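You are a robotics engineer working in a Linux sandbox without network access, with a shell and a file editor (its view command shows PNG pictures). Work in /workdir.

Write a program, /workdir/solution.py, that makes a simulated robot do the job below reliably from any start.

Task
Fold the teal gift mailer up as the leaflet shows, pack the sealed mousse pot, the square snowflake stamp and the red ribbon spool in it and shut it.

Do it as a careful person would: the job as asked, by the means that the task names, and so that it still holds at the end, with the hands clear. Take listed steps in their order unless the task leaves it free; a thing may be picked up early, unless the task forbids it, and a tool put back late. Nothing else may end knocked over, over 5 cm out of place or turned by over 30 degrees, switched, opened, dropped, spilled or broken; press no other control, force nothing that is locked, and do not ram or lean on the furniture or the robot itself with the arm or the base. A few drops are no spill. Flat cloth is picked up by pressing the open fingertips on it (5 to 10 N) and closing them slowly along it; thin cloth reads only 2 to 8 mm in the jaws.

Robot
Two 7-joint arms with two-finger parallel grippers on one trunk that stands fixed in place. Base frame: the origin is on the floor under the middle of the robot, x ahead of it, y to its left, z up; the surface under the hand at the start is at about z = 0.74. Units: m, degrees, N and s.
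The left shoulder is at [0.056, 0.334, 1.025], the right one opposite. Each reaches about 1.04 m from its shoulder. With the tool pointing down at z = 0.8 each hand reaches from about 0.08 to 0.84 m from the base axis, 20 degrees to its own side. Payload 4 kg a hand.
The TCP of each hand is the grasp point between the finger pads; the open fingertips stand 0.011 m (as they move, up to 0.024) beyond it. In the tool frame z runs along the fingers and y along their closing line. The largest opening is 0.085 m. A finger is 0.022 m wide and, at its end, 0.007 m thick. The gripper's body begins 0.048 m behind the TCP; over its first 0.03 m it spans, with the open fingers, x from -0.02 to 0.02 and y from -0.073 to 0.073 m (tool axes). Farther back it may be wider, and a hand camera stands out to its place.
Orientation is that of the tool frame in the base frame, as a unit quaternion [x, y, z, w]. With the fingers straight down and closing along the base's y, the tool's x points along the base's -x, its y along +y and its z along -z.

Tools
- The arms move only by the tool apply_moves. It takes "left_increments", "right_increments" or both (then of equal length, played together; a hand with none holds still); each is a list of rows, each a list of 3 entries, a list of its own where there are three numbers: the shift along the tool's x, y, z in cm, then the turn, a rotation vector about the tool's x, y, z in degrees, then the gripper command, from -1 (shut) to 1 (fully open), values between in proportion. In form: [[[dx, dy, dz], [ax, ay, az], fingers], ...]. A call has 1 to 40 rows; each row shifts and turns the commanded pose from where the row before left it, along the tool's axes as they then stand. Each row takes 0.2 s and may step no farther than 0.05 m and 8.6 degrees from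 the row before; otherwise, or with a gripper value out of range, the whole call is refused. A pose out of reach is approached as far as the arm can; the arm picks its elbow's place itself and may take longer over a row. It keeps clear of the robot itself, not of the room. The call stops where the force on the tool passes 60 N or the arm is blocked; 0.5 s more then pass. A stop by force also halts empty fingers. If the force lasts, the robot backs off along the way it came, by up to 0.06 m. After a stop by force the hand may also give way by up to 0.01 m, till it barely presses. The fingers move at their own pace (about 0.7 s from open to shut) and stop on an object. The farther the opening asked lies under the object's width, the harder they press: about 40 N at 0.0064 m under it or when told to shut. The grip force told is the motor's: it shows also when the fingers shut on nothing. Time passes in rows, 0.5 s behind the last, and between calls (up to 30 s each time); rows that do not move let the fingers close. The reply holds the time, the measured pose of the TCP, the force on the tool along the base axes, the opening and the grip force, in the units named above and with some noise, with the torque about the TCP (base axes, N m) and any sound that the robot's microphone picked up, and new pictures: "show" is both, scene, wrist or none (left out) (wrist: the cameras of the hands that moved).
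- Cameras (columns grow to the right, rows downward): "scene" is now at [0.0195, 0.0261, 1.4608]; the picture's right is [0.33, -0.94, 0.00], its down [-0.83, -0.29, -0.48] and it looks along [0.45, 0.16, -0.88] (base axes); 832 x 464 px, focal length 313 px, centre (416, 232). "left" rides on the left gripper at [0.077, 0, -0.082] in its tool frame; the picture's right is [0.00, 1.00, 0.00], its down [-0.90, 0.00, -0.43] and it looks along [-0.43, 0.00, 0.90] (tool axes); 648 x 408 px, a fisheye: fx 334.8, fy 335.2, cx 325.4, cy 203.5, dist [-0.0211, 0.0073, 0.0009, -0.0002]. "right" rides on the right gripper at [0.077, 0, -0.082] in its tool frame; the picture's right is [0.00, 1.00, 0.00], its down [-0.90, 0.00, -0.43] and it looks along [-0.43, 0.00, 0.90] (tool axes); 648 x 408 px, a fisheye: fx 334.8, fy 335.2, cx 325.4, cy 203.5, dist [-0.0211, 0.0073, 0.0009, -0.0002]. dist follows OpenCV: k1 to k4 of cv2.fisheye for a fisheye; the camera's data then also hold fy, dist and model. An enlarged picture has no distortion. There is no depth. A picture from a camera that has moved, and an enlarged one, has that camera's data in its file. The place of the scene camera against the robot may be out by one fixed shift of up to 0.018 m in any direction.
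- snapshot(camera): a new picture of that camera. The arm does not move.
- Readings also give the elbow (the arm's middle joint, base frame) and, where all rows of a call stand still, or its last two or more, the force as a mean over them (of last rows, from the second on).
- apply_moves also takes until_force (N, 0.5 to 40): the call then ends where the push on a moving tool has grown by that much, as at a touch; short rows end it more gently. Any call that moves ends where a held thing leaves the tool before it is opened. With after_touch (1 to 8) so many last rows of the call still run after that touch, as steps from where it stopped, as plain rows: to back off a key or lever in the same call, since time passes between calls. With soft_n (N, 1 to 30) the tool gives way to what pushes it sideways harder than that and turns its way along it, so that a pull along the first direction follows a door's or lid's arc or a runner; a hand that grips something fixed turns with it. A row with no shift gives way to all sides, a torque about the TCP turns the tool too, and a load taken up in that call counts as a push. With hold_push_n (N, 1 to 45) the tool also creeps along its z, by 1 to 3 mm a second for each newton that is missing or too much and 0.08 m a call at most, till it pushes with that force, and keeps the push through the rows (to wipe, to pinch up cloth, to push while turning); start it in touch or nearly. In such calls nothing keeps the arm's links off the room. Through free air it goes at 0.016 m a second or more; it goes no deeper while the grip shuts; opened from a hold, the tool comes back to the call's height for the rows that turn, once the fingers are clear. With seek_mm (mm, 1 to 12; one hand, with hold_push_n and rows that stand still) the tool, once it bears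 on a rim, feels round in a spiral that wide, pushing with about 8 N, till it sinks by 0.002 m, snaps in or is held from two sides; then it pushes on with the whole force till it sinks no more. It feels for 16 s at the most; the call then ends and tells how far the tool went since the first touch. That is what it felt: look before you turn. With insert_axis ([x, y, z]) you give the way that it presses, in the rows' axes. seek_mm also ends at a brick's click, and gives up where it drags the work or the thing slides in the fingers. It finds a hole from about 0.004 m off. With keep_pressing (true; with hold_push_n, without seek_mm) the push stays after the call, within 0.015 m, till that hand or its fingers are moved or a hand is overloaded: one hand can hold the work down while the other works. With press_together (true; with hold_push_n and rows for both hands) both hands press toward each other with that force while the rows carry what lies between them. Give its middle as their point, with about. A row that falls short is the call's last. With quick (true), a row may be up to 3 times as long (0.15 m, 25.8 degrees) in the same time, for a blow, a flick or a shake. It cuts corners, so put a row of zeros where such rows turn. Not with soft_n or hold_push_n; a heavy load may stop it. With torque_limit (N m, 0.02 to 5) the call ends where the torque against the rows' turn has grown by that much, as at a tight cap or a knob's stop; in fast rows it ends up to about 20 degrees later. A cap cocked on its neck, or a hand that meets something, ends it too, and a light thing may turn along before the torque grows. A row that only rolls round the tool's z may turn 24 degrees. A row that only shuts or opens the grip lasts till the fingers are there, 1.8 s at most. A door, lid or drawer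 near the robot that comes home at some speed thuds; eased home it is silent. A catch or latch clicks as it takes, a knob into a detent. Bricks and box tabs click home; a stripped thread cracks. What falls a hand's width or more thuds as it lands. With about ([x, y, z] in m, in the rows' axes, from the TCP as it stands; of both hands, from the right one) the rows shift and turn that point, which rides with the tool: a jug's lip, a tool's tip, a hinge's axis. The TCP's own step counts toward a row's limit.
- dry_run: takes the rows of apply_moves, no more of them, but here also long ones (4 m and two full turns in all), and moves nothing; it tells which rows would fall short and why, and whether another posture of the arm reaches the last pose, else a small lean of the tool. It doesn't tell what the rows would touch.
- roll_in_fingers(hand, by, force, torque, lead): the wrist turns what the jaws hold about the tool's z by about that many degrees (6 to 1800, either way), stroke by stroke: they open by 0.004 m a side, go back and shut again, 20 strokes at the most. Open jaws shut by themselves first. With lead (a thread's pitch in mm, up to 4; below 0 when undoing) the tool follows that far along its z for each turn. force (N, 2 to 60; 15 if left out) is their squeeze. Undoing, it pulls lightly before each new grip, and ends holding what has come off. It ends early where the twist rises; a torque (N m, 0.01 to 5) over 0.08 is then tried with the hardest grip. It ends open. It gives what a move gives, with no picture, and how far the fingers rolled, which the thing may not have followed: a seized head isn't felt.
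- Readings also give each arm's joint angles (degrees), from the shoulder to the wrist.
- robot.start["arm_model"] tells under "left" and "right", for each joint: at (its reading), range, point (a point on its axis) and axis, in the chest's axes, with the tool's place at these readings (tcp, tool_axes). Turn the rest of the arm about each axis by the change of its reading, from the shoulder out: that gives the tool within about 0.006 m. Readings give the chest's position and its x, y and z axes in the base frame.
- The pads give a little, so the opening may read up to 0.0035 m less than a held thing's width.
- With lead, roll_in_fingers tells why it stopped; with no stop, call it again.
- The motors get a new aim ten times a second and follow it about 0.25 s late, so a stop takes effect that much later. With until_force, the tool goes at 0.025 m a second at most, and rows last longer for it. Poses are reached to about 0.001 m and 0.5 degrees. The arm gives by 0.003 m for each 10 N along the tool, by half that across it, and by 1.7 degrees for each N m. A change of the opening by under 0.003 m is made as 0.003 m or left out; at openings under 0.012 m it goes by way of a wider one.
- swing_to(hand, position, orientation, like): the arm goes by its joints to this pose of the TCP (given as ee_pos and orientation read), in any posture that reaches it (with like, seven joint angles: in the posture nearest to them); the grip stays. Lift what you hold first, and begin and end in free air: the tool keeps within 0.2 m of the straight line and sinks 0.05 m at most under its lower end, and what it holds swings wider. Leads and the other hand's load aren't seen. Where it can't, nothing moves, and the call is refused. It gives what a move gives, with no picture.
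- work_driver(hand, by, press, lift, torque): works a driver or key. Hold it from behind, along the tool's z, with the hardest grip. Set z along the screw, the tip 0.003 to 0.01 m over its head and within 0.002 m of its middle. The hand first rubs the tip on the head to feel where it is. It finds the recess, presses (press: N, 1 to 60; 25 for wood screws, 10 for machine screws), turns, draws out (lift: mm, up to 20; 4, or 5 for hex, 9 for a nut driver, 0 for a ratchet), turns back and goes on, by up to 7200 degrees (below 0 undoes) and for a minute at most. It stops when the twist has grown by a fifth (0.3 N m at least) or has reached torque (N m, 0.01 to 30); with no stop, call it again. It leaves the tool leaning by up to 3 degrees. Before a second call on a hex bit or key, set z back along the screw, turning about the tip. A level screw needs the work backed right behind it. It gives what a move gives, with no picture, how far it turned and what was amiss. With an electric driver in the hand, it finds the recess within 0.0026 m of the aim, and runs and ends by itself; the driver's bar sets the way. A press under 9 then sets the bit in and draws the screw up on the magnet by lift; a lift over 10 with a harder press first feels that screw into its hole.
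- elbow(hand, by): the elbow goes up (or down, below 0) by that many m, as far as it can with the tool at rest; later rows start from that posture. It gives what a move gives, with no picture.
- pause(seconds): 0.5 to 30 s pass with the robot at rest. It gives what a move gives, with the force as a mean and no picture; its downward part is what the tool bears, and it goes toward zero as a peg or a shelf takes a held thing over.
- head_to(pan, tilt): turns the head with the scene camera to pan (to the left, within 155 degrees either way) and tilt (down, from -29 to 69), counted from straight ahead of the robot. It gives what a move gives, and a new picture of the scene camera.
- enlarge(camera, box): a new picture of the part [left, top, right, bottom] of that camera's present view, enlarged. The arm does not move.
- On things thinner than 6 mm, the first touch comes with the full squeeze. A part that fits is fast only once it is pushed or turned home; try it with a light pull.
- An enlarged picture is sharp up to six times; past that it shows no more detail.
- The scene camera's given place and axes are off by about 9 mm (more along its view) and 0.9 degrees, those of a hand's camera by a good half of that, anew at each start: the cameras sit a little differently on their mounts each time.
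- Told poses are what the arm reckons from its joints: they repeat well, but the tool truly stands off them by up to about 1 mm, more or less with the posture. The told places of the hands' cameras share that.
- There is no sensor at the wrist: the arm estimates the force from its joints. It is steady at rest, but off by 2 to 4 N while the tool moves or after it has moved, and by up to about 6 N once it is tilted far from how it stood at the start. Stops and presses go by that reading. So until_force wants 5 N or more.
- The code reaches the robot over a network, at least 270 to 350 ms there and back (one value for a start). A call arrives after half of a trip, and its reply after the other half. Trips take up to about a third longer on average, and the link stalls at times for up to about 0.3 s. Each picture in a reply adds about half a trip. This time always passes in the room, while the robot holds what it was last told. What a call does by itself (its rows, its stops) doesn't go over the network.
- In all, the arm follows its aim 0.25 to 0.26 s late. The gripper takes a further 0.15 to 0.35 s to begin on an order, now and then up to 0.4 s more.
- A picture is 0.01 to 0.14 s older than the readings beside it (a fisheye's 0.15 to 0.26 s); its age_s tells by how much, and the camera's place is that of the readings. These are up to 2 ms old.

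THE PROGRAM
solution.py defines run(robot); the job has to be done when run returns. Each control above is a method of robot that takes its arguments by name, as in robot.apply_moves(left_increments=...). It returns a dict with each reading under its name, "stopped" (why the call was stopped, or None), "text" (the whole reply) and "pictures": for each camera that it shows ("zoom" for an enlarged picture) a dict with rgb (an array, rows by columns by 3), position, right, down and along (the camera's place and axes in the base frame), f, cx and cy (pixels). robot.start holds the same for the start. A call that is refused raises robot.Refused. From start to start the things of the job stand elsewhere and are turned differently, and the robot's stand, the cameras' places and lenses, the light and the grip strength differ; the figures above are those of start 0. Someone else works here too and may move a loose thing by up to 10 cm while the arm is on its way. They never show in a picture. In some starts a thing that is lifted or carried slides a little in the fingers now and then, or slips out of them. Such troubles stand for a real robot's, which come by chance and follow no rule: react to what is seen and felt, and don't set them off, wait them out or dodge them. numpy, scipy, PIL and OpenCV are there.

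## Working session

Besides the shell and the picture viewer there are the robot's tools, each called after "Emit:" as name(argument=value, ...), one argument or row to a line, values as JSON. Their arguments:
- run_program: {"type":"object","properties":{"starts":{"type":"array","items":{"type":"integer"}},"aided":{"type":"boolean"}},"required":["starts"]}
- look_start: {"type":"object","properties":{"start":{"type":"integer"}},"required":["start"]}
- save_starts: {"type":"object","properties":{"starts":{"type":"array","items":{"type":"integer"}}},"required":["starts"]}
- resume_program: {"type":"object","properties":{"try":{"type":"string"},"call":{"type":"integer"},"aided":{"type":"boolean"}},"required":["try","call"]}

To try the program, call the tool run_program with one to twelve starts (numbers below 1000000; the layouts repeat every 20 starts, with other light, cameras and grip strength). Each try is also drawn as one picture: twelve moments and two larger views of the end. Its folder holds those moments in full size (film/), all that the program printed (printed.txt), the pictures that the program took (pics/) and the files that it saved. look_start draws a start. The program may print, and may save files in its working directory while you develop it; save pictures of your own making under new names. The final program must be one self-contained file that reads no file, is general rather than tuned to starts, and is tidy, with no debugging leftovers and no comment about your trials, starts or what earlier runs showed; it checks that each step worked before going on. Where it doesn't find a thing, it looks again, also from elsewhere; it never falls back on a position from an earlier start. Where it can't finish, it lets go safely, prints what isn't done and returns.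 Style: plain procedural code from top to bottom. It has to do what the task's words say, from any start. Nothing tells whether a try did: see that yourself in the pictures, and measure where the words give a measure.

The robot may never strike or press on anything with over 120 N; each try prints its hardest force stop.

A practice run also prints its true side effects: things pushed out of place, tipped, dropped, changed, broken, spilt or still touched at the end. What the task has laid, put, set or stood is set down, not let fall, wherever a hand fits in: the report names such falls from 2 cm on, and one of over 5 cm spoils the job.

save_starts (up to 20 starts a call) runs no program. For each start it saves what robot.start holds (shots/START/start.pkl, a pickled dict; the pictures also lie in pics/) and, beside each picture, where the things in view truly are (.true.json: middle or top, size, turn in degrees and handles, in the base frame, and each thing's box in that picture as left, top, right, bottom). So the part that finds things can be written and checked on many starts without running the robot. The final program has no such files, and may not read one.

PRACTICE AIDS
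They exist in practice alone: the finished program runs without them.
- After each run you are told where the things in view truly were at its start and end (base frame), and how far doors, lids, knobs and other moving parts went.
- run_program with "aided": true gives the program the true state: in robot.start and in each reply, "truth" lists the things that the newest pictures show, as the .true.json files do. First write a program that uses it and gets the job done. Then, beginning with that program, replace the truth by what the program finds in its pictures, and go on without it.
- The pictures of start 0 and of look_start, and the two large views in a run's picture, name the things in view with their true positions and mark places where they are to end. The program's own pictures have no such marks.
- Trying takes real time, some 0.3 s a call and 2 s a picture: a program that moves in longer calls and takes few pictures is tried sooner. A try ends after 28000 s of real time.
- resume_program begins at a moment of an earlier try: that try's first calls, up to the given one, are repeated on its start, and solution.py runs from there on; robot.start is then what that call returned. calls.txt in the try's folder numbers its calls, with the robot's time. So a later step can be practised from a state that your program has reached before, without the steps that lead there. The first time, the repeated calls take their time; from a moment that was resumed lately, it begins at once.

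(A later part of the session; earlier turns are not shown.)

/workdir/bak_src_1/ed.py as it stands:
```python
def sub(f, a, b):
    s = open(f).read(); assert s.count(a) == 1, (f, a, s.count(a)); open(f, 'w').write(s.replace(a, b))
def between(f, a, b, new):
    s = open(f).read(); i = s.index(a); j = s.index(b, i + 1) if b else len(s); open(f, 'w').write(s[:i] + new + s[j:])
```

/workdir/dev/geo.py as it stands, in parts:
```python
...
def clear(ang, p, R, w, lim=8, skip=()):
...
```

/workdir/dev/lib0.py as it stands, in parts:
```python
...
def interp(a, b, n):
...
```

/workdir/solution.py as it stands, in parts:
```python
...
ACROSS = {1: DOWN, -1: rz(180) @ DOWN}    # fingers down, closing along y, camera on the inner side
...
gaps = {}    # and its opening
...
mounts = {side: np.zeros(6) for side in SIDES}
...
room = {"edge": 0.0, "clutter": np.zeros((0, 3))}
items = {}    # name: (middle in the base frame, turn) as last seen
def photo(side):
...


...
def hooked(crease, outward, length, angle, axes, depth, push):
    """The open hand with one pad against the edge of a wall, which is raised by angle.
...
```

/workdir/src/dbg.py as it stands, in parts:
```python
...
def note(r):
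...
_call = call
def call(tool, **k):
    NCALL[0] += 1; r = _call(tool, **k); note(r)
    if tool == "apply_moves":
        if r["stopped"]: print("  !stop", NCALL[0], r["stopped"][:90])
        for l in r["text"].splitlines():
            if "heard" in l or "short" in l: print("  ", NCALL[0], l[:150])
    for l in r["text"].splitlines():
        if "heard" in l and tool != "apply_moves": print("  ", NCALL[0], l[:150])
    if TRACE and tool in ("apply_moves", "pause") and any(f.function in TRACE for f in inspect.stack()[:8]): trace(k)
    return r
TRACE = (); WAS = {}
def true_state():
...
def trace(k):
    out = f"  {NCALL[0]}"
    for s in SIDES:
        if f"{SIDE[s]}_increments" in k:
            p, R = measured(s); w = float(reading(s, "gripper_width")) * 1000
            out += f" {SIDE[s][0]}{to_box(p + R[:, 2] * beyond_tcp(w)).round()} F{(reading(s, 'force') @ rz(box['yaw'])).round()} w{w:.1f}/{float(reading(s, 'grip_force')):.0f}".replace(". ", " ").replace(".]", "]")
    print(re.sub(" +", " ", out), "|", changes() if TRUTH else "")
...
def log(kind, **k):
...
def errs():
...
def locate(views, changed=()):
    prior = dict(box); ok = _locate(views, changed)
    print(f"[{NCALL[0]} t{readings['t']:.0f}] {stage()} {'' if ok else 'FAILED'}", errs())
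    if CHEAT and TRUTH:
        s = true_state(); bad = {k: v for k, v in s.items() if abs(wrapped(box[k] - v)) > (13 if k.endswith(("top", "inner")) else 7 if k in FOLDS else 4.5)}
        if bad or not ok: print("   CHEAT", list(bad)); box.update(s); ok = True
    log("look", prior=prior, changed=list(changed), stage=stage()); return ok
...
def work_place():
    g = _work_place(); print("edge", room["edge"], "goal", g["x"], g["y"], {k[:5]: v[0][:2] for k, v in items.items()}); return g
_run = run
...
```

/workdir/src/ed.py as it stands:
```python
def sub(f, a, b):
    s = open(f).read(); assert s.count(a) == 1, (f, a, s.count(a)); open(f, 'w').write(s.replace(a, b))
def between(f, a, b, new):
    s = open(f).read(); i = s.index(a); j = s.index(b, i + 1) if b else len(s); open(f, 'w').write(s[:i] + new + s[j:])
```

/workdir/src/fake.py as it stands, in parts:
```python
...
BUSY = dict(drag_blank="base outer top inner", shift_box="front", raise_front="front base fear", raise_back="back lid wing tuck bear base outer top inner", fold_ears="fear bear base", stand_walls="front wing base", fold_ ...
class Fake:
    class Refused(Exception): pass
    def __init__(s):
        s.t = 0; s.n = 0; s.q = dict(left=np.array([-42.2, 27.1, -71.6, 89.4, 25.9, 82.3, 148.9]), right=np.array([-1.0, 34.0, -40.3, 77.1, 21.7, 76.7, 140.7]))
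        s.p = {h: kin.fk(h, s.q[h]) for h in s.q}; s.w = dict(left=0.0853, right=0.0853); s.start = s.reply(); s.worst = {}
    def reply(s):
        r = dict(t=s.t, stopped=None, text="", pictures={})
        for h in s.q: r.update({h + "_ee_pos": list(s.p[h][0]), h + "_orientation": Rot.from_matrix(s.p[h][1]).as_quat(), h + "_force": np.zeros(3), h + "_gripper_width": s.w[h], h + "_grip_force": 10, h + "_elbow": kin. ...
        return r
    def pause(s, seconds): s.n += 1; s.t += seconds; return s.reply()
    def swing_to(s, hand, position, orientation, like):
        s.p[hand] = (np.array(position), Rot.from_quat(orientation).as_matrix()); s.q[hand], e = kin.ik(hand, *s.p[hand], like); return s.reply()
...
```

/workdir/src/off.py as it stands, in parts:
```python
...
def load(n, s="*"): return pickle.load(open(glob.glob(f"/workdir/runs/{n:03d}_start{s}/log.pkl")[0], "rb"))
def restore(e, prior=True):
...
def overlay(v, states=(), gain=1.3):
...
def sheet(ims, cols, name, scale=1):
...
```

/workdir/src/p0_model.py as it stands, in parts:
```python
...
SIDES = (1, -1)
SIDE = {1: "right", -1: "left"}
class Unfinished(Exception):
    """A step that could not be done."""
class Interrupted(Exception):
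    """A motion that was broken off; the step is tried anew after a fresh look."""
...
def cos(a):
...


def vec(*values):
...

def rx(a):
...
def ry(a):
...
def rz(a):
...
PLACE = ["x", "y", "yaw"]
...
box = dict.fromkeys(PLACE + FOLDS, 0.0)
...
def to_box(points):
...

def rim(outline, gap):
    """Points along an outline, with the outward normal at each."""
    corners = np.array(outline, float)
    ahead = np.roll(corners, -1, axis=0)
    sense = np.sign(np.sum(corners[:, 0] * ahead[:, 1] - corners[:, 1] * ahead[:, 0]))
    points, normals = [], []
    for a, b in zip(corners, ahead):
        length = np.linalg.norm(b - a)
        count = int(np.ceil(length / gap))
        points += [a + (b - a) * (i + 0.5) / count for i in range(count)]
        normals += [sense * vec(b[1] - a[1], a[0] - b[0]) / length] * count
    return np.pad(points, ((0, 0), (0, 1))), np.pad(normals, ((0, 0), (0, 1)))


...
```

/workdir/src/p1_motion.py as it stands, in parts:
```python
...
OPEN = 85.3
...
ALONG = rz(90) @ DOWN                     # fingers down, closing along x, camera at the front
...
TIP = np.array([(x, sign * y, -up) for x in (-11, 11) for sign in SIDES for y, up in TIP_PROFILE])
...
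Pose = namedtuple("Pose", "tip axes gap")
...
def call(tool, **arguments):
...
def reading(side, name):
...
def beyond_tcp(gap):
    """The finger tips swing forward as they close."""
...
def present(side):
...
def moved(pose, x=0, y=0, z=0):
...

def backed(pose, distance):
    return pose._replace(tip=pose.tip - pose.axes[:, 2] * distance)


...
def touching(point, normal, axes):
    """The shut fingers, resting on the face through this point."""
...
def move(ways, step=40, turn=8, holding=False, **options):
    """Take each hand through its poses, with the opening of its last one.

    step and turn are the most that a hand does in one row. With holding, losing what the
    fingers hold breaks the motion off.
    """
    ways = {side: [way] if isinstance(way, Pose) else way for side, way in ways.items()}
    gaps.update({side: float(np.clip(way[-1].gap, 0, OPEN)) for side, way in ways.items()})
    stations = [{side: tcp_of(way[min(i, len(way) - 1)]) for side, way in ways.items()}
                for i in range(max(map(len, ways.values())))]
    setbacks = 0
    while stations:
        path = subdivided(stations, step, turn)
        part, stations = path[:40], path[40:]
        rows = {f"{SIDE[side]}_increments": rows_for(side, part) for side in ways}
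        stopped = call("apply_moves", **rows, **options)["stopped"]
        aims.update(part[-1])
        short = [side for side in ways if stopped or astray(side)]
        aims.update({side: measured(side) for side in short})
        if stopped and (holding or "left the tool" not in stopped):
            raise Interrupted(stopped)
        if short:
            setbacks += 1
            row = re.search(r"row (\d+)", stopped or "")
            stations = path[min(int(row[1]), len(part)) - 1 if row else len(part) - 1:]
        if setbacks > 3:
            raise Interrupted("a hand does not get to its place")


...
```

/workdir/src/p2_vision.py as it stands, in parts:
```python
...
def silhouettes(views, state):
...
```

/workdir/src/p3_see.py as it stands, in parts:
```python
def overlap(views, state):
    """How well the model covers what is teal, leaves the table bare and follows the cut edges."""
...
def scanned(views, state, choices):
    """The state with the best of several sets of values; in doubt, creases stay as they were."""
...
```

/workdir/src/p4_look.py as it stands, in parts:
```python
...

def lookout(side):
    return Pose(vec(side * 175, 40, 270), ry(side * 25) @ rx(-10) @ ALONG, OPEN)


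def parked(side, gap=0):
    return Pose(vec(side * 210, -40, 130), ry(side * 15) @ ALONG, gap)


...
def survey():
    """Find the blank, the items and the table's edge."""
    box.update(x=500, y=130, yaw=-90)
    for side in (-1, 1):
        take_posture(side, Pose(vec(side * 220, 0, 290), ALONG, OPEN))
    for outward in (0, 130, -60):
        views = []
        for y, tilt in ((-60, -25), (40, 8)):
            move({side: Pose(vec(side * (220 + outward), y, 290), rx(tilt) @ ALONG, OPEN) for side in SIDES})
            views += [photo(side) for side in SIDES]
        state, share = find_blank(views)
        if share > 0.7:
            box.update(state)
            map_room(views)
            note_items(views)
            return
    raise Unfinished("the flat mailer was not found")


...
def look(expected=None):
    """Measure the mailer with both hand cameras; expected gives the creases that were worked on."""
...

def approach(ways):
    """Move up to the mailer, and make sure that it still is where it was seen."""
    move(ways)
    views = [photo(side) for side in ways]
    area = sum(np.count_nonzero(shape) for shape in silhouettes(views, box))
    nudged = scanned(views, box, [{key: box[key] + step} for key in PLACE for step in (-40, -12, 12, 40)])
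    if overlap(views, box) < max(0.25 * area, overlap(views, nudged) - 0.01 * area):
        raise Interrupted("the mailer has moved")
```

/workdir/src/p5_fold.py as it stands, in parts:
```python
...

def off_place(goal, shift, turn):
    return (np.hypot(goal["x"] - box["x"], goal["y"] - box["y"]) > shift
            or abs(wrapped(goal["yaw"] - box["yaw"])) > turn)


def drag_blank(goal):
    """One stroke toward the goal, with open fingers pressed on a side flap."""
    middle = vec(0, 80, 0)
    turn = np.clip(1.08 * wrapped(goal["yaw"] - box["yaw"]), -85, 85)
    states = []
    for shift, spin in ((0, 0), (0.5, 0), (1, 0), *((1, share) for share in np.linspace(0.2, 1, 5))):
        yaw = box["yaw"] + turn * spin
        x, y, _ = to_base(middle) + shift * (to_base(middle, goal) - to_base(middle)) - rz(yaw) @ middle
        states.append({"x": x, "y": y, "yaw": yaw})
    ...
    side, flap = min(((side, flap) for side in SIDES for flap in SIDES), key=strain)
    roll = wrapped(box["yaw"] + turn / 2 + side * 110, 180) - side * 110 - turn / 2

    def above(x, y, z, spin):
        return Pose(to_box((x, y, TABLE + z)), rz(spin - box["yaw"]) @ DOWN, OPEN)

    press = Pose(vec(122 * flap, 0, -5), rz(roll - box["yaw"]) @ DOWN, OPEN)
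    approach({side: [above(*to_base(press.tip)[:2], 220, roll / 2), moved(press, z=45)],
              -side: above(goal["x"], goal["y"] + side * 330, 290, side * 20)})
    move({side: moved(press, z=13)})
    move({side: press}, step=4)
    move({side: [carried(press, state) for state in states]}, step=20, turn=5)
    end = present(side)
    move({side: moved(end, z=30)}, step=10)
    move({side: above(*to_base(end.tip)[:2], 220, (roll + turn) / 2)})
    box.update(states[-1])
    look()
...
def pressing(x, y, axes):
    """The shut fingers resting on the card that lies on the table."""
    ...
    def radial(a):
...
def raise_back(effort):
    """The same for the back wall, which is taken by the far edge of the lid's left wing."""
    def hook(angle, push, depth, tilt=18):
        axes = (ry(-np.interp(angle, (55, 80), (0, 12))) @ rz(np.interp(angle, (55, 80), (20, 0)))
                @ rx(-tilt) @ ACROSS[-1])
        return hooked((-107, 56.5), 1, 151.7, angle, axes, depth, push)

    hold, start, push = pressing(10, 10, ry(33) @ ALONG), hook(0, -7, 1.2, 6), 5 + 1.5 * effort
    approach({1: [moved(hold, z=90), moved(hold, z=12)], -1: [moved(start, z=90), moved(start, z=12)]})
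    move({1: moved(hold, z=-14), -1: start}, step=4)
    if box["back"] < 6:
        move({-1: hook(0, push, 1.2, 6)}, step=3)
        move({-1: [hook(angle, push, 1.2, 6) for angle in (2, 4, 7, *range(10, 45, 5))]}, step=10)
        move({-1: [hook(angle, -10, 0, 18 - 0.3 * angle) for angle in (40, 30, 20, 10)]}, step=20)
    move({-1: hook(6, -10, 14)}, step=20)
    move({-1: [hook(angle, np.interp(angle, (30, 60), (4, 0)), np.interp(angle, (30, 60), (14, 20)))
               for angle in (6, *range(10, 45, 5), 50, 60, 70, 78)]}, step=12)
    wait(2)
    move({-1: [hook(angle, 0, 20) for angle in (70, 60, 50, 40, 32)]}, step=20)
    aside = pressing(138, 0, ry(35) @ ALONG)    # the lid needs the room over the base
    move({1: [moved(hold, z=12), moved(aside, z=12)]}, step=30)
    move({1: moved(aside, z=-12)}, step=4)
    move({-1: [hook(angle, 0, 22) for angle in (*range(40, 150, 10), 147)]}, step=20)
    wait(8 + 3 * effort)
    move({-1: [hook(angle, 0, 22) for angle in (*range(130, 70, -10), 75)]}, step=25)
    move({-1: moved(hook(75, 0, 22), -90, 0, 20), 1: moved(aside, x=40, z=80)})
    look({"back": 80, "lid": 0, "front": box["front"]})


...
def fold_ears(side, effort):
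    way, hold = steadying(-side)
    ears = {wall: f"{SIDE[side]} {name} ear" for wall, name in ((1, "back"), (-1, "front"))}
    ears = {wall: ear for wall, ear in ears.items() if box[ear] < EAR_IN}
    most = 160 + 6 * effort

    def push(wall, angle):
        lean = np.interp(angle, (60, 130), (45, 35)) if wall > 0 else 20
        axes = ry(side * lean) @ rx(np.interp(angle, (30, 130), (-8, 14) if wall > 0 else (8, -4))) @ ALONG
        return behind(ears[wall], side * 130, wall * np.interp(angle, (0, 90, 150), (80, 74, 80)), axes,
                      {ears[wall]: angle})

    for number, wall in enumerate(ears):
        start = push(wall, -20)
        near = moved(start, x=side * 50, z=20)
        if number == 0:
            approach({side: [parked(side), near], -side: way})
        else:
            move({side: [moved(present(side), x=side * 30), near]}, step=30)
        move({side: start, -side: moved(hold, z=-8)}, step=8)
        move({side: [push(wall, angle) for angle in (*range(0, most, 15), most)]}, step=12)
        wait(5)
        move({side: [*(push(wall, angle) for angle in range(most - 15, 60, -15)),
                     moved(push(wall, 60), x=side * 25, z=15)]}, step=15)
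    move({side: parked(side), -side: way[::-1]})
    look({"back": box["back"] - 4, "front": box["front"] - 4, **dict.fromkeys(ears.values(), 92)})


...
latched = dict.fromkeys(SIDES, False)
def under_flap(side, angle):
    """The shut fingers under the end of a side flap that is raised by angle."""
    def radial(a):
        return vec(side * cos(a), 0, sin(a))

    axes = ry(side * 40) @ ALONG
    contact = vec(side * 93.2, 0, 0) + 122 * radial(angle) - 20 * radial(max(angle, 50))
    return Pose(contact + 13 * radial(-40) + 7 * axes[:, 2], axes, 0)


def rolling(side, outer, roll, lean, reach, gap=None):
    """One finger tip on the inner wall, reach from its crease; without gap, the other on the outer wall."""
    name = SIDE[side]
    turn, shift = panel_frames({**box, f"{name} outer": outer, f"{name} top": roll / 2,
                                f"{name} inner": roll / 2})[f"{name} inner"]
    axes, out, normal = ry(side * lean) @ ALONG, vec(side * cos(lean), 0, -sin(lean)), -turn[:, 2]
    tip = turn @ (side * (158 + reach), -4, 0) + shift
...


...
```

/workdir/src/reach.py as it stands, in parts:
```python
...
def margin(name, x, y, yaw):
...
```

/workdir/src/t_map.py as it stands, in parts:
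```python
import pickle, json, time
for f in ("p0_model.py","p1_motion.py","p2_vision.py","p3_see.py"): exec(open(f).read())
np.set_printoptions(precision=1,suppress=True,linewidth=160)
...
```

```bash
cd /workdir/src; python3 - <<'E'
from ed import *
sub('p1_motion.py','''def backed(pose, distance):''','''def inward(side, angle):
    """Fingers down, the camera turned from the front toward the inner side, which draws the elbow in."""
    return rz(-side * angle) @ ALONG


def backed(pose, distance):''')
sub('p4_look.py','ry(side * 25) @ rx(-10) @ ALONG, OPEN)','ry(side * 25) @ rx(-10) @ inward(side, 25), OPEN)')
sub('p4_look.py','ry(side * 15) @ ALONG, gap)','ry(side * 15) @ inward(side, 35), gap)')
sub('p4_look.py','Pose(vec(side * 220, 0, 290), ALONG, OPEN))','Pose(vec(side * 220, 0, 290), inward(side, 10), OPEN))')
sub('p4_look.py','rx(tilt) @ ALONG, OPEN) for side in SIDES})','rx(tilt) @ inward(side, 10), OPEN) for side in SIDES})')
sub('p6_pack.py','rx(tilt) @ ALONG, OPEN) for side in SIDES})','rx(tilt) @ inward(side, 10), OPEN) for side in SIDES})')
sub('p5_fold.py','pressing(138, 0, ry(35) @ ALONG)','pressing(138, 0, ry(35) @ inward(1, 25))')
sub('p5_fold.py','''        axes = ry(side * lean) @ rx(np.interp(angle, (30, 130), (-8, 14) if wall > 0 else (8, -4))) @ ALONG
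''','''        axes = (ry(side * lean) @ rx(np.interp(angle, (30, 130), (-8, 14) if wall > 0 else (8, -4)))
                @ inward(side, np.interp(angle, (0, 90), (35, 0))))
''')
between('p5_fold.py','''    axes = ry(side * 40) @ ALONG
    contact''','def rolling(','''    axes = ry(side * 40) @ inward(side, np.interp(angle, (30, 70), (75, 10)))
    contact = vec(side * 93.2, 0, 0) + 122 * radial(angle) - 20 * radial(max(angle, 50))
    pose = backed(touching(contact, radial(-40), axes), -7)
    return backed(pose, max(0, 1.5 - (pose.tip + TIP @ axes.T)[:, 2].min()) / cos(40))


''')
E
for p in 130 210; do echo "== $p"; P="424 186 -78 455 $p" BAD=1 python3 t_el.py | cut -c1-150; done
```

```text
== 130
look (-488, 70, [-25, 58, -42, 84, -35, 59, 121])
raise_back (-410, 142, [-15, 43, -42, 114, -18, 22, 155])
fold_ears (-479, 173, [-22, 66, -50, 91, -2, 32, 167])
fold_side (-423, 256, [-16, 50, -21, 101, -40, 40, 139])
fold_wing (-521, 143, [-26, 82, -71, 106, -54, -3, 140])
shut_lid (-408, 170, [-12, 57, -41, 138, 18, -46, 131])
== 210
!! fold_ears:175 (18 rows): {'left IK': (7, 2, [-50.0, 75.0, -57.0, 76.0, 14.0, 64.0, 175.0])}
!! fold_wing:138 (16 rows): {'left IK': (7, 3, [-18.0, 68.0, 23.0, 47.0, 115.0, -117.0, -39.0])}
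look (-460, 70, [-21, 56, -38, 84, -40, 59, 124])
fold_ears (-421, 173, [-13, 67, -50, 88, 0, 28, 159])
fold_wing (-505, 143, [-23, 85, -75, 104, -60, -8, 147])
```

```bash
cd /workdir/src; python3 - <<'E'
from ed import *
sub('fake.py','''    def swing_to(s,''','''    def elbow(s, hand, by):
        s.n += 1; s.t += 2; q = s.q[hand]; z0 = kin.fk(hand, q, True)[2][3][2]; y0 = kin.fk(hand, q, True)[2][3][1]
        for i in range(80):
            P, T, pts, axs = kin.fk(hand, q, True); n = np.linalg.svd(np.r_[np.cross(axs, P - pts).T, axs.T])[2][-1]
            q2 = max((q + n * 3, q - n * 3), key=lambda q: kin.fk(hand, q, True)[2][3][2])
            if kin.margin(q2) < 2 or kin.fk(hand, q2, True)[2][3][2] < pts[3][2] + 2e-4 or pts[3][2] > z0 + by: break
            q = _IK(hand, *s.p[hand], q2, 10)[0]
        s.q[hand] = q
        if "el" in OPT: print("   elbow", [f.name + ":" + str(f.lineno) for f in traceback.extract_stack() if f.filename.startswith("/workdir/src/p")][-4], round(y0 * 1000), "->", round(kin.fk(hand, q, True)[2][3][1] * 1000))
        return s.reply()
    def swing_to(s,''')
sub('fake.py','class Fake:','_IK = kin.ik\nclass Fake:')
sub('p1_motion.py','''    while stations:
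        path =''','''    while stations:
        if 1 in ways and reading(1, "elbow")[1] < -0.34:    # a wall may stand close on the right
            call("elbow", hand="right", by=0.2)
        path =''')
E
sed -i 's/"@ik"\]/"@ik", "@el"]/' t_el.py; for p in 130 ; do echo "== $p"; P="424 186 -78 455 $p" BAD=1 python3 t_el.py | cut -c1-150; done
```

```text
== 130
   elbow until:20 -380 -> -363
   elbow until:20 -368 -> -368
   elbow raise_back:143 -381 -> -372
   elbow <lambda>:56 -385 -> -299
!! fold_ears:175 (19 rows): {'right IK': (7, 3, [-8.0, 64.0, -35.0, 84.0, -24.0, 38.0, 175.0])}
   elbow <lambda>:56 -442 -> -442
   elbow <lambda>:60 -394 -> -347
!! fold_side:266 (15 rows): {'right IK': (12, 2, [-7.0, 49.0, -30.0, 98.0, -34.0, 32.0, 175.0])}
   elbow <lambda>:60 -390 -> -390
   elbow <lambda>:60 -398 -> -398
   elbow fold_tuck:126 -396 -> -326
   elbow <lambda>:66 -377 -> -320
   elbow fold_wing:148 -359 -> -359
!! shut_lid:166 (18 rows): {'right IK': (11, 3, [-1.0, 32.0, -33.0, 120.0, -54.0, 7.0, 175.0])}
   elbow until:20 -371 -> -120
fold_ears (-465, 173, [-20, 64, -45, 91, -10, 32, 174])
shut_lid (-441, 166, [-16, 61, -69, 132, -33, -37, 172])
```

```bash
cd /workdir/src; python3 - <<'E'
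from ed import *
sub('p5_fold.py','''move({side: [moved(present(side), x=side * 30), near]}, step=30)''','''move({side: [moved(near, y=-near.tip[1]), near]}, step=30)''')
sub('p1_motion.py','''< -0.34:''','''< -0.37:''')
sub('p1_motion.py','''by=0.2)''','''by=0.1)''')
sub('dbg.py','''    NCALL[0] += 1; r = _call(tool, **k); note(r)
''','''    NCALL[0] += 1; r = _call(tool, **k); note(r); ELB.append(round(reading(1, "elbow")[1] * 1000))
''')
sub('dbg.py','TRACE = (); WAS = {}','TRACE = (); WAS = {}; ELB = []')
sub('dbg.py','''{'' if ok else 'FAILED'}", errs())''','''{'' if ok else 'FAILED'}", errs(), f"el{min(ELB)}" if ELB and min(ELB) < -400 else ""); ELB.clear()''')
sub('dbg.py','''if r["stopped"]: print(''','''if r["stopped"] and ("left the tool" not in r["stopped"] or "pack" in [f.function for f in inspect.stack()[:5]]): print(''')
E
for p in 130 ; do P="424 186 -78 455 $p" BAD=1 python3 t_el.py | grep -v "  elbow" | cut -c1-150; done
python3 - <<'E'
from off import *
L=load(44,4)
e=[e for e in L if e['kind']=='approach'][0]
vs=restore(e)[-2:]
area = sum(np.count_nonzero(shape) for shape in silhouettes(vs, box))
nudged = scanned(vs, box, [{key: box[key] + step} for key in PLACE for step in (-40, -12, 12, 40)])
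print(overlap(vs,box)/area,overlap(vs,nudged)/area,[nudged[k]-box[k] for k in PLACE])
ims=[overlay(v,[box]) for v in vs]+[cv2.cvtColor(((v['evidence']+1)*127).astype(np.uint8),cv2.COLOR_GRAY2BGR) for v in vs]
L=load(44,11)
for e in [e for e in L if e['kind']=='approach' and e['stage']=='raise_front'][:1]:
    vs=restore(e)[-2:]; ims+=[overlay(v,[box]) for v in vs]
sheet(ims,2,'/tmp/a.png',0.8)
E
```

```text
!! fold_ears:175 (19 rows): {'right IK': (7, 3, [-8.0, 64.0, -35.0, 84.0, -24.0, 38.0, 175.0])}
!! fold_side:266 (15 rows): {'right IK': (12, 2, [-7.0, 49.0, -30.0, 98.0, -34.0, 32.0, 175.0])}
!! shut_lid:166 (18 rows): {'right IK': (11, 3, [-1.0, 32.0, -33.0, 120.0, -54.0, 7.0, 175.0])}
fold_ears (-442, 177, [-16, 64, -45, 91, -11, 31, 172])
fold_side (-407, 256, [-13, 49, -17, 101, -44, 42, 143])
shut_lid (-441, 166, [-16, 61, -69, 132, -33, -37, 172])
0.975616754241934 0.9878337037087448 [np.float64(0.0), np.float64(-12.0), np.float64(0.0)]
```

View /tmp/a.png

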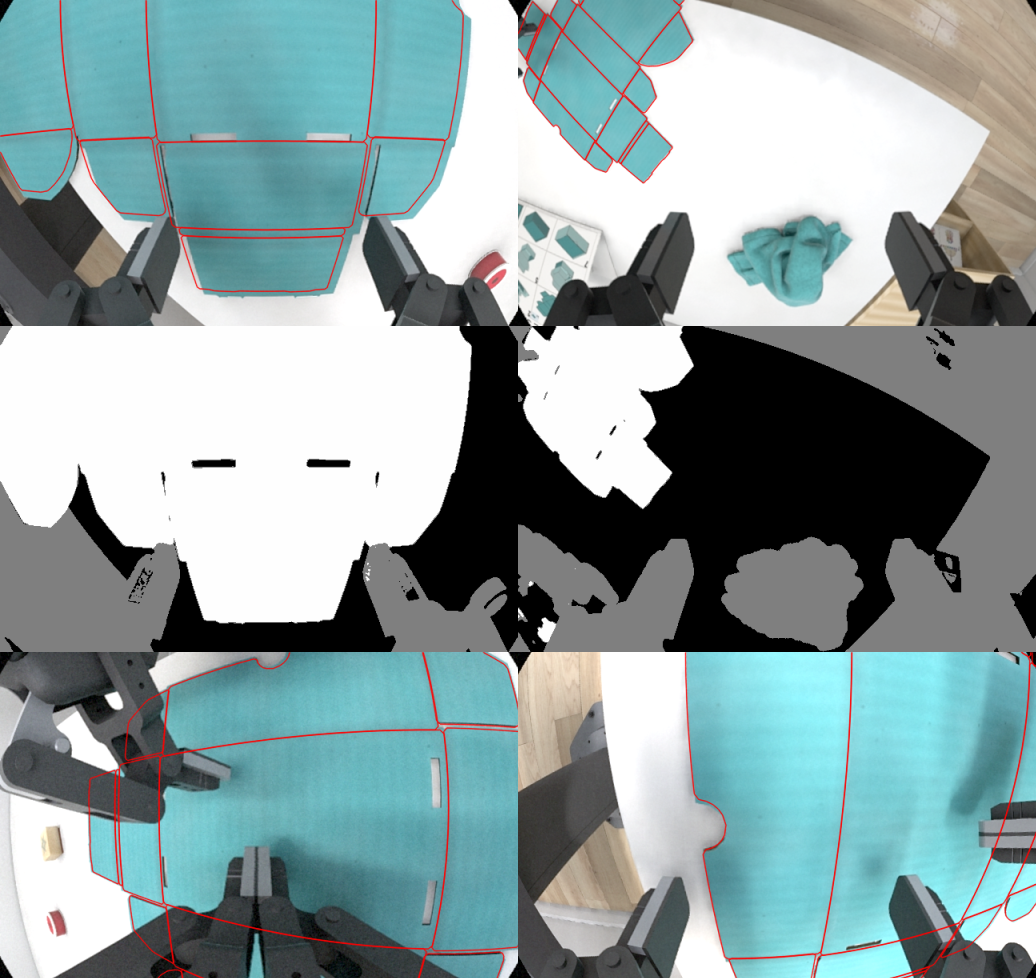

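```bash
cd /workdir/src; python3 - <<'E'
from ed import *
between('p4_look.py','def approach(',None,'''def approach(ways, slack=12):
    """Move up to the mailer, and make sure that it still is where it was seen."""
    move(ways)
    if doubted and not off_place(doubted, 5, 2):    # a look from above has confirmed this place
        doubted.clear()
        return
    views = [photo(side) for side in ways]
    area = sum(np.count_nonzero(shape) for shape in silhouettes(views, box))
    nudged = scanned(views, box, [{key: box[key] + step} for key in PLACE for step in (-45, -slack, slack, 45)])
    if overlap(views, box) < max(0.25 * area, overlap(views, nudged) - 0.01 * area):
        doubted.update(box)
        raise Interrupted("the mailer seems to have moved")
''')
sub('p4_look.py','''

def lookout(side):''','''
doubted = {}    # the mailer's place when a close look last disagreed with it


def lookout(side):''')
sub('p5_fold.py','290, side * 20)})','290, side * 20)}, slack=25)')
s=open('p5_fold.py').read(); i=s.index('def off_place'); j=s.index('def drag_blank'); blk=s[i:j]
open('p5_fold.py','w').write(s[:i]+s[j:])
sub('p0_model.py','def rim(outline',blk+'def rim(outline')
E
cat > rs.py <<'E'
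"""python3 rs.py RUN START CALL [trace functions...] : builds solution.py to go on from the look that ends at that call"""
from off import *
import os
n, s, c = int(sys.argv[1]), sys.argv[2], int(sys.argv[3]); L = load(n, s)
e = [e for e in L if e["call"] <= c][-1]
if e["call"] != c: print("looks at", [(e["call"], e.get("stage")) for e in L if e["kind"] in ("look", "calibrate")]); sys.exit()
b = {k: round(float(v), 2) for k, v in e["box"].items()}; r = e["room"]; cl = r["clutter"][::3].round().astype(int).tolist()
first = [x for x in L if x.get("goal")]
open("/tmp/rs.py", "w").write(f'''
TRACE = {tuple(sys.argv[4:])!r}; NCALL[0] = {c}
def survey():
    box.update({b}); room.update(edge={r["edge"]}, clutter=np.array({cl}, float))
    mounts.update({{1: np.array({e["mounts"][1].tolist()}), -1: np.array({e["mounts"][-1].tolist()})}})
    items.update({{{", ".join(f"{k!r}: (np.array({v[0].round(1).tolist()}), {v[1]})" for k, v in e["items"].items())}}})
    latched.update({{s: box[SIDE[s] + " outer"] > 82 and box[SIDE[s] + " inner"] > 70 for s in SIDES}})
    for s in SIDES: gaps[s] = OPEN
    global place, calibrate, make_room, work_place
    keep = place, make_room
    def calibrate():
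        global place, make_room
        place, make_room = keep
        if box["front"] > 50 and box["right outer"] > 80: make_room = lambda g: None
        look()
    place = make_room = lambda g: None
    g = {first[0]["goal"] if first else dict(x=b["x"], y=b["y"], yaw=-90)}
    work_place = lambda: g
''' + (open(os.environ["EXTRA"]).read() if "EXTRA" in os.environ else ""))
os.system("sh /workdir/src/b.sh /tmp/rs.py"); print("built", b["x"], b["y"])
E
python3 - <<'E'
from ed import *
sub('dbg.py','''items.items()}); return g''','''items.items()}); log("goal", goal={k: float(v) for k, v in g.items()}); return g''')
E
python3 rs.py 44 11 0 2>&1 | tail -1; python3 rs.py 44 11 44; grep -n "" ../runs/044_start11/calls.txt | sed -n 42,47p
```

```text
IndexError: list index out of range
looks at [(20, 'drag_blank'), (32, 'drag_blank'), (35, 'calibrate'), (45, None), (61, 'raise_front'), (77, 'raise_front'), (93, 'raise_front'), (109, 'raise_front')]
42:42 75.0 s snapshot
43:43 78.6 s apply_moves
44:44 78.9 s snapshot
45:45 84.9 s apply_moves
46:46 89.5 s apply_moves
47:47 89.8 s snapshot
```

```bash
cd /workdir/src; cat > /tmp/ex.py <<'E'
def raise_front(effort):
    def hook(angle, push, depth, tilt=18):
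        axes = ry(np.interp(angle, (55, 90), (0, 18))) @ rx(tilt) @ ACROSS[1]
        return hooked((np.interp(angle, (55, 90), (25, 55)), -56.5), -1, 58.7, angle, axes, depth, push)
    hold, start, push = pressing(0, 10, ry(-27) @ rx(-24) @ ALONG), hook(0, -7, 1.2, 6), 11 + 1.5 * effort
    approach({-1: [moved(hold, z=80), moved(hold, z=12)], 1: [moved(start, z=80), moved(start, z=12)]})
    move({-1: moved(hold, z=-17), 1: start}, step=4)
    for p in (-2, 3, 7, 11):
        move({-1: moved(hold, y=-7 * (p + 7) / 18, z=-17), 1: hook(0, p, 1.2, 6)}, step=3); photo(1)
    for a in (4, 8, 16):
        move({-1: moved(hold, y=-7, z=-17), 1: hook(a, push, 1.2, 6)}, step=4); photo(1)
    raise SystemExit
E
EXTRA=/tmp/ex.py python3 rs.py 44 11 45 raise_front; sed -i 's/raise SystemExit/raise Unfinished("test")/' ../solution.py
```

```text
built 510.01 126.08
```

Emit:
resume_program(
  try="044_start11",
  call=45,
  aided=true,
)

```text
start 11: the program ran to its end; ended at 118 s after 27 calls; force stops 0; side effects: none; picture: runs/045_start11/film.png
truly, at the start (base frame, m): teal gift mailer middle [0.501, 0.08, 0.741], turned -137.0 degrees; sealed mousse pot middle [0.426, -0.239, 0.752], turned -80.0 degrees; teal gift mailer inside top [0.504, 0.077, 0.743], turned -137.0 degrees; square snowflake stamp middle [0.538, -0.203, 0.752], turned -69.0 degrees; red ribbon spool middle [0.67, -0.24, 0.751], turned -97.0 degrees; teal gift mailer back wall middle [0.56, 0.017, 0.741], turned to -0.0 degrees (shut 90.0, open 0.0); teal gift mailer left outer wall middle [0.591, 0.164, 0.741], turned to -0.0 degrees (shut 90.0, open 0.0); teal gift mailer front wall middle [0.443, 0.142, 0.741], turned to 0.0 degrees (shut 90.0, open 0.0);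 teal gift mailer left back ear middle [0.642, 0.097, 0.741], turned to 0.0 degrees (shut 90.0, open 0.0); teal gift mailer left wall top middle [0.614, 0.186, 0.741], turned to 0.0 degrees (shut 90.0, open 0.0); teal gift mailer left front ear middle [0.527, 0.22, 0.741], turned to -0.0 degrees (shut 90.0, open 0.0); teal gift mailer left inner wall middle [0.637, 0.207, 0.741], turned to 0.0 degrees (shut 90.0, open 0.0); teal gift mailer right outer wall middle [0.412, -0.004, 0.741], turned to -0.0 degrees (shut 90.0, open 0.0); teal gift mailer lid middle [0.617, -0.044, 0.741], turned to -0.0 degrees (shut 90.0, open 0.0); teal gift mailer right back ear middle [0.475, -0.06, 0.741], turned to 0.0 degrees (shut 90.0, open 0.0); teal gift mailer left lid wing middle [0.693, 0.026, 0.741], turned to 0.0 degrees (shut 90.0, open 0.0)
truly, at the end (base frame, m): teal gift mailer middle [0.514, 0.129, 0.742], turned -90.0 degrees; sealed mousse pot middle [0.426, -0.239, 0.752], turned -80.0 degrees; teal gift mailer inside top [0.518, 0.129, 0.743], turned -90.0 degrees; square snowflake stamp middle [0.538, -0.203, 0.752], turned -69.0 degrees; red ribbon spool middle [0.67, -0.24, 0.751], turned -97.0 degrees; teal gift mailer back wall middle [0.6, 0.129, 0.741], turned to 0.0 degrees (shut 90.0, open 0.0); teal gift mailer front wall middle [0.429, 0.129, 0.742], turned to 0.0 degrees (shut 90.0, open 0.0); teal gift mailer left back ear middle [0.598, 0.244, 0.742], turned to 0.1 degrees (shut 90.0, open 0.0); teal gift mailer left outer wall middle [0.514, 0.251, 0.742], turned to 0.0 degrees (shut 90.0, open 0.0); teal gift mailer right front ear middle [0.431, 0.014, 0.742], turned to 0.0 degrees (shut 90.0, open 0.0); teal gift mailer left wall top middle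 [0.514, 0.284, 0.742], turned to 0.5 degrees (shut 90.0, open 0.0); teal gift mailer lid middle [0.684, 0.129, 0.742], turned to 0.0 degrees (shut 90.0, open 0.0); teal gift mailer right outer wall middle [0.515, 0.006, 0.742], turned to 0.0 degrees (shut 90.0, open 0.0); teal gift mailer left lid wing middle [0.685, 0.232, 0.742], turned to 0.1 degrees (shut 90.0, open 0.0); teal gift mailer left front ear middle [0.43, 0.243, 0.742], turned to 0.1 degrees (shut 90.0, open 0.0); teal gift mailer left inner wall middle [0.514, 0.315, 0.742], turned to 0.0 degrees (shut 90.0, open 0.0)
truly, parts that move: teal gift mailer back wall turns from 90 (shut) to 0 (open) degrees: -0 at the start, -0 to -0 on the way, 0 at the end; teal gift mailer left outer wall turns from 90 (shut) to 0 (open) degrees: -0 at the start, -0 to -0 on the way, 0 at the end; teal gift mailer front wall turns from 90 (shut) to 0 (open) degrees: 0 at the start, 0 to 8.6 on the way, 0 at the end; teal gift mailer left back ear turns from 90 (shut) to 0 (open) degrees: 0 at the start, 0 to 0.1 on the way, 0.1 at the end; teal gift mailer left wall top turns from 90 (shut) to 0 (open) degrees: 0 at the start, 0 to 0.5 on the way, 0.5 at the end; teal gift mailer left front ear turns from 90 (shut) to 0 (open) degrees: -0 at the start, -0 to 0.1 on the way, 0.1 at the end; teal gift mailer left inner wall turns from 90 (shut) to 0 (open) degrees: 0 at the start, 0 to 0 on the way, 0 at the end; teal gift mailer right outer wall turns from 90 (shut) to 0 (open) degrees: -0 at the start, -0 to -0 on the way, 0 at the end
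[49 t89] calibrate  x=510 y=127 yaw=-90 err[-0.5 -0.2 -0.1]  
 50 r[ 25 -79 16] F[ 1 -0 -0] w85.3/0 l[ 0 11 20] F[-1 -1 2] w0.0/22 | 
 53 r[ 25 -79 5] F[1 1 2] w85.3/1 l[ 0 11 7] F[-6 -9 32] w0.0/22 | 
 54 r[ 25 -77 4] F[ 0 -3 3] w85.3/0 l[ 0 11 7] F[-6 -6 32] w0.0/22 | 
 56 r[ 24 -72 4] F[ 1 -3 4] w85.3/1 l[ 0 11 7] F[-5 -3 30] w0.0/22 | 
 58 r[ 24 -71 4] F[ 2 -7 4] w85.5/2 l[ 0 11 7] F[-4 1 30] w0.0/22 | 
 60 r[ 24 -71 4] F[ 1 -13 4] w85.5/1 l[ 0 11 7] F[-4 2 29] w0.0/22 | 
 62 r[ 24 -71 4] F[ 0 -12 0] w85.5/1 l[ 0 11 7] F[-4 2 29] w0.0/21 | 
 64 r[ 24 -71 6] F[ 1 -12 -2] w85.5/1 l[ 0 11 7] F[-4 2 29] w0.0/22 | F=2
 66 r[ 24 -70 12] F[ 1 -12 -1] w85.5/1 l[ 0 11 7] F[-4 2 29] w0.0/22 | F=8
Not done: test
```

```bash
cd /workdir/src; cat > /tmp/ex.py <<'E'
def raise_front(effort):
    def hook(angle, push, depth, tilt=18):
        axes = ry(np.interp(angle, (55, 90), (0, 18))) @ rx(tilt) @ ACROSS[1]
        return hooked((np.interp(angle, (55, 90), (25, 55)), -56.5), -1, 58.7, angle, axes, depth, push)
    hold, start, push = pressing(0, 10, ry(-27) @ rx(-24) @ ALONG), hook(0, -7, 1.2, 6), 11
    for depth, together, step in ((1.2, 1, 3), (1.2, 0, 3), (1.2, 1, 1.5), (3, 1, 3)):
        print("depth", depth, together, step); start = hook(0, -7, depth, 6)
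        move({-1: [moved(hold, z=12)], 1: [moved(start, z=12)]})
        move({-1: moved(hold, z=-17), 1: start}, step=4)
        if not together: move({-1: moved(hold, y=-7, z=-17)}, step=3)
        move({-1: moved(hold, y=-7, z=-17), 1: hook(0, push, depth, 6)}, step=step); photo(1)
        move({1: [hook(angle, push, 1.2, 6) for angle in (4, 8)]}, step=4); photo(1)
        move({1: hook(8, -8, 1.2, 6)}, step=8)
    raise Unfinished("test")
def trace(k, t=trace): t(k)
E
EXTRA=/tmp/ex.py python3 rs.py 44 11 45 raise_front; python3 - <<'E'
from ed import *
sub('dbg.py','''{to_box(p + R[:, 2] * beyond_tcp(w)).round()} F''','''{to_box(p + R[:, 2] * beyond_tcp(w)).round(1)} F''')
E
EXTRA=/tmp/ex.py python3 rs.py 44 11 45 raise_front
```

```text
built 510.01 126.08
built 510.01 126.08
```

Emit:
resume_program(
  try="044_start11",
  call=45,
  aided=true,
)

```text
start 11: the program ran to its end; ended at 145 s after 37 calls; force stops 0; side effects: none; picture: runs/046_start11/film.png
truly, at the start (base frame, m): teal gift mailer middle [0.501, 0.08, 0.741], turned -137.0 degrees; sealed mousse pot middle [0.426, -0.239, 0.752], turned -80.0 degrees; teal gift mailer inside top [0.504, 0.077, 0.743], turned -137.0 degrees; square snowflake stamp middle [0.538, -0.203, 0.752], turned -69.0 degrees; red ribbon spool middle [0.67, -0.24, 0.751], turned -97.0 degrees; teal gift mailer back wall middle [0.56, 0.017, 0.741], turned to -0.0 degrees (shut 90.0, open 0.0); teal gift mailer left outer wall middle [0.591, 0.164, 0.741], turned to -0.0 degrees (shut 90.0, open 0.0); teal gift mailer front wall middle [0.443, 0.142, 0.741], turned to 0.0 degrees (shut 90.0, open 0.0); teal gift mailer left back ear middle [0.642, 0.097, 0.741], turned to 0.0 degrees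 (shut 90.0, open 0.0); teal gift mailer left wall top middle [0.614, 0.186, 0.741], turned to 0.0 degrees (shut 90.0, open 0.0); teal gift mailer left front ear middle [0.527, 0.22, 0.741], turned to -0.0 degrees (shut 90.0, open 0.0); teal gift mailer left inner wall middle [0.637, 0.207, 0.741], turned to 0.0 degrees (shut 90.0, open 0.0); teal gift mailer right outer wall middle [0.412, -0.004, 0.741], turned to -0.0 degrees (shut 90.0, open 0.0); teal gift mailer lid middle [0.617, -0.044, 0.741], turned to -0.0 degrees (shut 90.0, open 0.0); teal gift mailer right back ear middle [0.475, -0.06, 0.741], turned to 0.0 degrees (shut 90.0, open 0.0); teal gift mailer left lid wing middle [0.693, 0.026, 0.741], turned to 0.0 degrees (shut 90.0, open 0.0)
truly, at the end (base frame, m): teal gift mailer middle [0.508, 0.129, 0.742], turned -89.0 degrees; sealed mousse pot middle [0.426, -0.239, 0.752], turned -80.0 degrees; teal gift mailer inside top [0.512, 0.129, 0.743], turned -89.0 degrees; square snowflake stamp middle [0.538, -0.203, 0.752], turned -69.0 degrees; red ribbon spool middle [0.67, -0.24, 0.751], turned -97.0 degrees; teal gift mailer back wall middle [0.594, 0.13, 0.742], turned to -0.0 degrees (shut 90.0, open 0.0); teal gift mailer front wall middle [0.423, 0.128, 0.742], turned to 0.8 degrees (shut 90.0, open 0.0); teal gift mailer left back ear middle [0.591, 0.244, 0.742], turned to 0.1 degrees (shut 90.0, open 0.0); teal gift mailer left outer wall middle [0.507, 0.251, 0.742], turned to 0.1 degrees (shut 90.0, open 0.0); teal gift mailer right front ear middle [0.425, 0.013, 0.742], turned to 0.0 degrees (shut 90.0, open 0.0); teal gift mailer lid middle [0.677, 0.131, 0.742], turned to 0.0 degrees (shut 90.0, open 0.0); teal gift mailer left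 wall top middle [0.506, 0.284, 0.742], turned to 0.5 degrees (shut 90.0, open 0.0); teal gift mailer left lid wing middle [0.677, 0.234, 0.742], turned to 0.1 degrees (shut 90.0, open 0.0); teal gift mailer right outer wall middle [0.509, 0.006, 0.742], turned to 0.0 degrees (shut 90.0, open 0.0); teal gift mailer left front ear middle [0.422, 0.243, 0.742], turned to 0.1 degrees (shut 90.0, open 0.0); teal gift mailer right back ear middle [0.593, 0.015, 0.742], turned to 0.0 degrees (shut 90.0, open 0.0)
truly, parts that move: teal gift mailer back wall turns from 90 (shut) to 0 (open) degrees: -0 at the start, -0 to -0 on the way, -0 at the end; teal gift mailer left outer wall turns from 90 (shut) to 0 (open) degrees: -0 at the start, -0 to 0.1 on the way, 0.1 at the end; teal gift mailer front wall turns from 90 (shut) to 0 (open) degrees: 0 at the start, 0 to 2.8 on the way, 0.8 at the end; teal gift mailer left back ear turns from 90 (shut) to 0 (open) degrees: 0 at the start, 0 to 0.1 on the way, 0.1 at the end; teal gift mailer left wall top turns from 90 (shut) to 0 (open) degrees: 0 at the start, 0 to 0.5 on the way, 0.5 at the end; teal gift mailer left front ear turns from 90 (shut) to 0 (open) degrees: -0 at the start, -0 to 0.1 on the way, 0.1 at the end; teal gift mailer left inner wall turns from 90 (shut) to 0 (open) degrees: 0 at the start, 0 to 0 on the way, 0 at the end; teal gift mailer right outer wall turns from 90 (shut) to 0 (open) degrees: -0 at the start, -0 to 0.1 on the way, 0 at the end
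[49 t89] calibrate  x=510 y=127 yaw=-90 err[-0.5 -0.2 -0.1]  
depth 1.2 1 3
 50 r[ 24.2 -79.1 14.8] F[ 1 -0 0] w85.3/0 l[-0.5 11 19.4] F[-2 -1 2] w0.0/34 | 
 51 r[ 25.4 -79.9 4.4] F[1 0 2] w85.3/1 l[-0.6 10.6 6.5] F[-9 -7 32] w0.0/34 | 
 52 r[ 24 -70.8 3.8] F[ 2 -13 4] w85.5/1 l[-0.6 10.6 6.4] F[-7 4 30] w0.0/34 | 
 54 r[ 24.2 -70.4 6.7] F[ 1 -12 -1] w85.5/0 | F=2
 56 r[ 24.9 -79.1 11.8] F[ 1 0 -2] w85.3/0 | 
depth 1.2 0 3
 57 r[ 25.4 -78.6 14.3] F[ 2 0 -1] w85.3/0 l[ 0 10.7 19.6] F[-1 -0 1] w0.0/33 | 
 58 r[ 25.5 -79.4 4.6] F[2 0 3] w85.3/1 l[ 0.1 10.3 6.7] F[-7 -8 32] w0.0/34 | 
 59 l[ 0.2 10.3 6.6] F[-5 1 30] w0.0/34 | 
 60 r[ 24.1 -72.1 3.5] F[ 3 -14 7] w85.5/1 l[ 0.2 10.3 6.6] F[-5 2 30] w0.0/33 | 
 62 r[ 25.4 -70.1 5.9] F[ 2 -11 -1] w85.5/1 | 
 64 r[ 24.6 -79.6 12 ] F[ 0 1 -0] w85.3/0 | 
depth 1.2 1 1.5
 65 r[ 24.8 -78.3 13.8] F[ 0 -1 -1] w85.3/0 l[ 0.2 10.7 19.6] F[-2 -1 1] w0.0/34 | x=509
 66 r[ 25.1 -79.4 4.4] F[2 0 3] w85.5/1 l[ 0.3 10.7 6.7] F[-7 -5 32] w0.0/34 | 
 67 r[ 24.1 -72.4 3.6] F[ 2 -14 4] w85.5/1 l[ 0.4 10.7 6.6] F[-5 6 29] w0.0/34 | 
 69 r[ 25.2 -70.5 6 ] F[ 1 -12 -2] w85.5/1 | x=510
 71 r[ 25.2 -79.5 12.2] F[ 1 0 -1] w85.3/0 | F=1
depth 3 1 3
 72 r[ 25.5 -78.3 12.8] F[ 0 0 -1] w85.3/0 l[ 0.8 10.5 20 ] F[-2 0 -1] w0.0/34 | x=507
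 73 r[ 25.1 -79.5 4.2] F[ 1 -1 5] w85.5/1 l[ 0.7 10.6 6.6] F[-6 -9 30] w0.0/34 | 
 74 r[ 23.5 -73.6 3.3] F[ 4 -17 9] w85.5/1 l[ 0.8 10.6 6.5] F[-4 2 28] w0.0/34 | 
 76 r[ 24.8 -70.9 5.5] F[ 2 -13 -0] w85.5/1 | x=510
 78 r[ 25.1 -79 12.1] F[-1 1 -1] w85.3/0 | 
Not done: test
```

```bash
cd /workdir/src; cat > /tmp/ex.py <<'E'
def raise_front(effort):
    def hook(angle, push, depth, tilt=18):
        axes = ry(np.interp(angle, (55, 90), (0, 18))) @ rx(tilt) @ ACROSS[1]
        return hooked((np.interp(angle, (55, 90), (25, 55)), -56.5), -1, 58.7, angle, axes, depth, push)
    hold, start, push = pressing(0, 10, ry(-27) @ rx(-24) @ ALONG), hook(0, -7, 1.2, 6), 11
    approach({-1: [moved(hold, z=80), moved(hold, z=12)], 1: [moved(start, z=80), moved(start, z=12)]})
    move({-1: moved(hold, z=-17), 1: start}, step=4)
    move({-1: moved(hold, y=-7, z=-17), 1: hook(0, push, 1.2, 6)}, step=3)
    for A in ((4, 8, 12), (16, 20), (24, 28), (32, 36), (40, 44, 48)):
        move({1: [hook(angle, push, 1.2, 6) for angle in A]}, step=4); photo(1)
    raise Unfinished("test")
E
EXTRA=/tmp/ex.py python3 rs.py 44 11 45 raise_front; sed -n 46,62p ../runs/044_start11/calls.txt | tr '\n' ';'
```

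```text
built 510.01 126.08
46 89.5 s apply_moves;47 89.8 s snapshot;48 90.3 s snapshot;49 93.0 s apply_moves;50 95.3 s apply_moves;51 99.3 s apply_moves;52 101.0 s apply_moves;53 102.5 s apply_moves;54 104.9 s apply_moves;55 108.7 s apply_moves;56 114.5 s pause;57 116.9 s apply_moves;58 118.5 s apply_moves;59 121.7 s apply_moves;60 122.0 s snapshot;61 122.6 s snapshot;62 128.3 s apply_moves;
```

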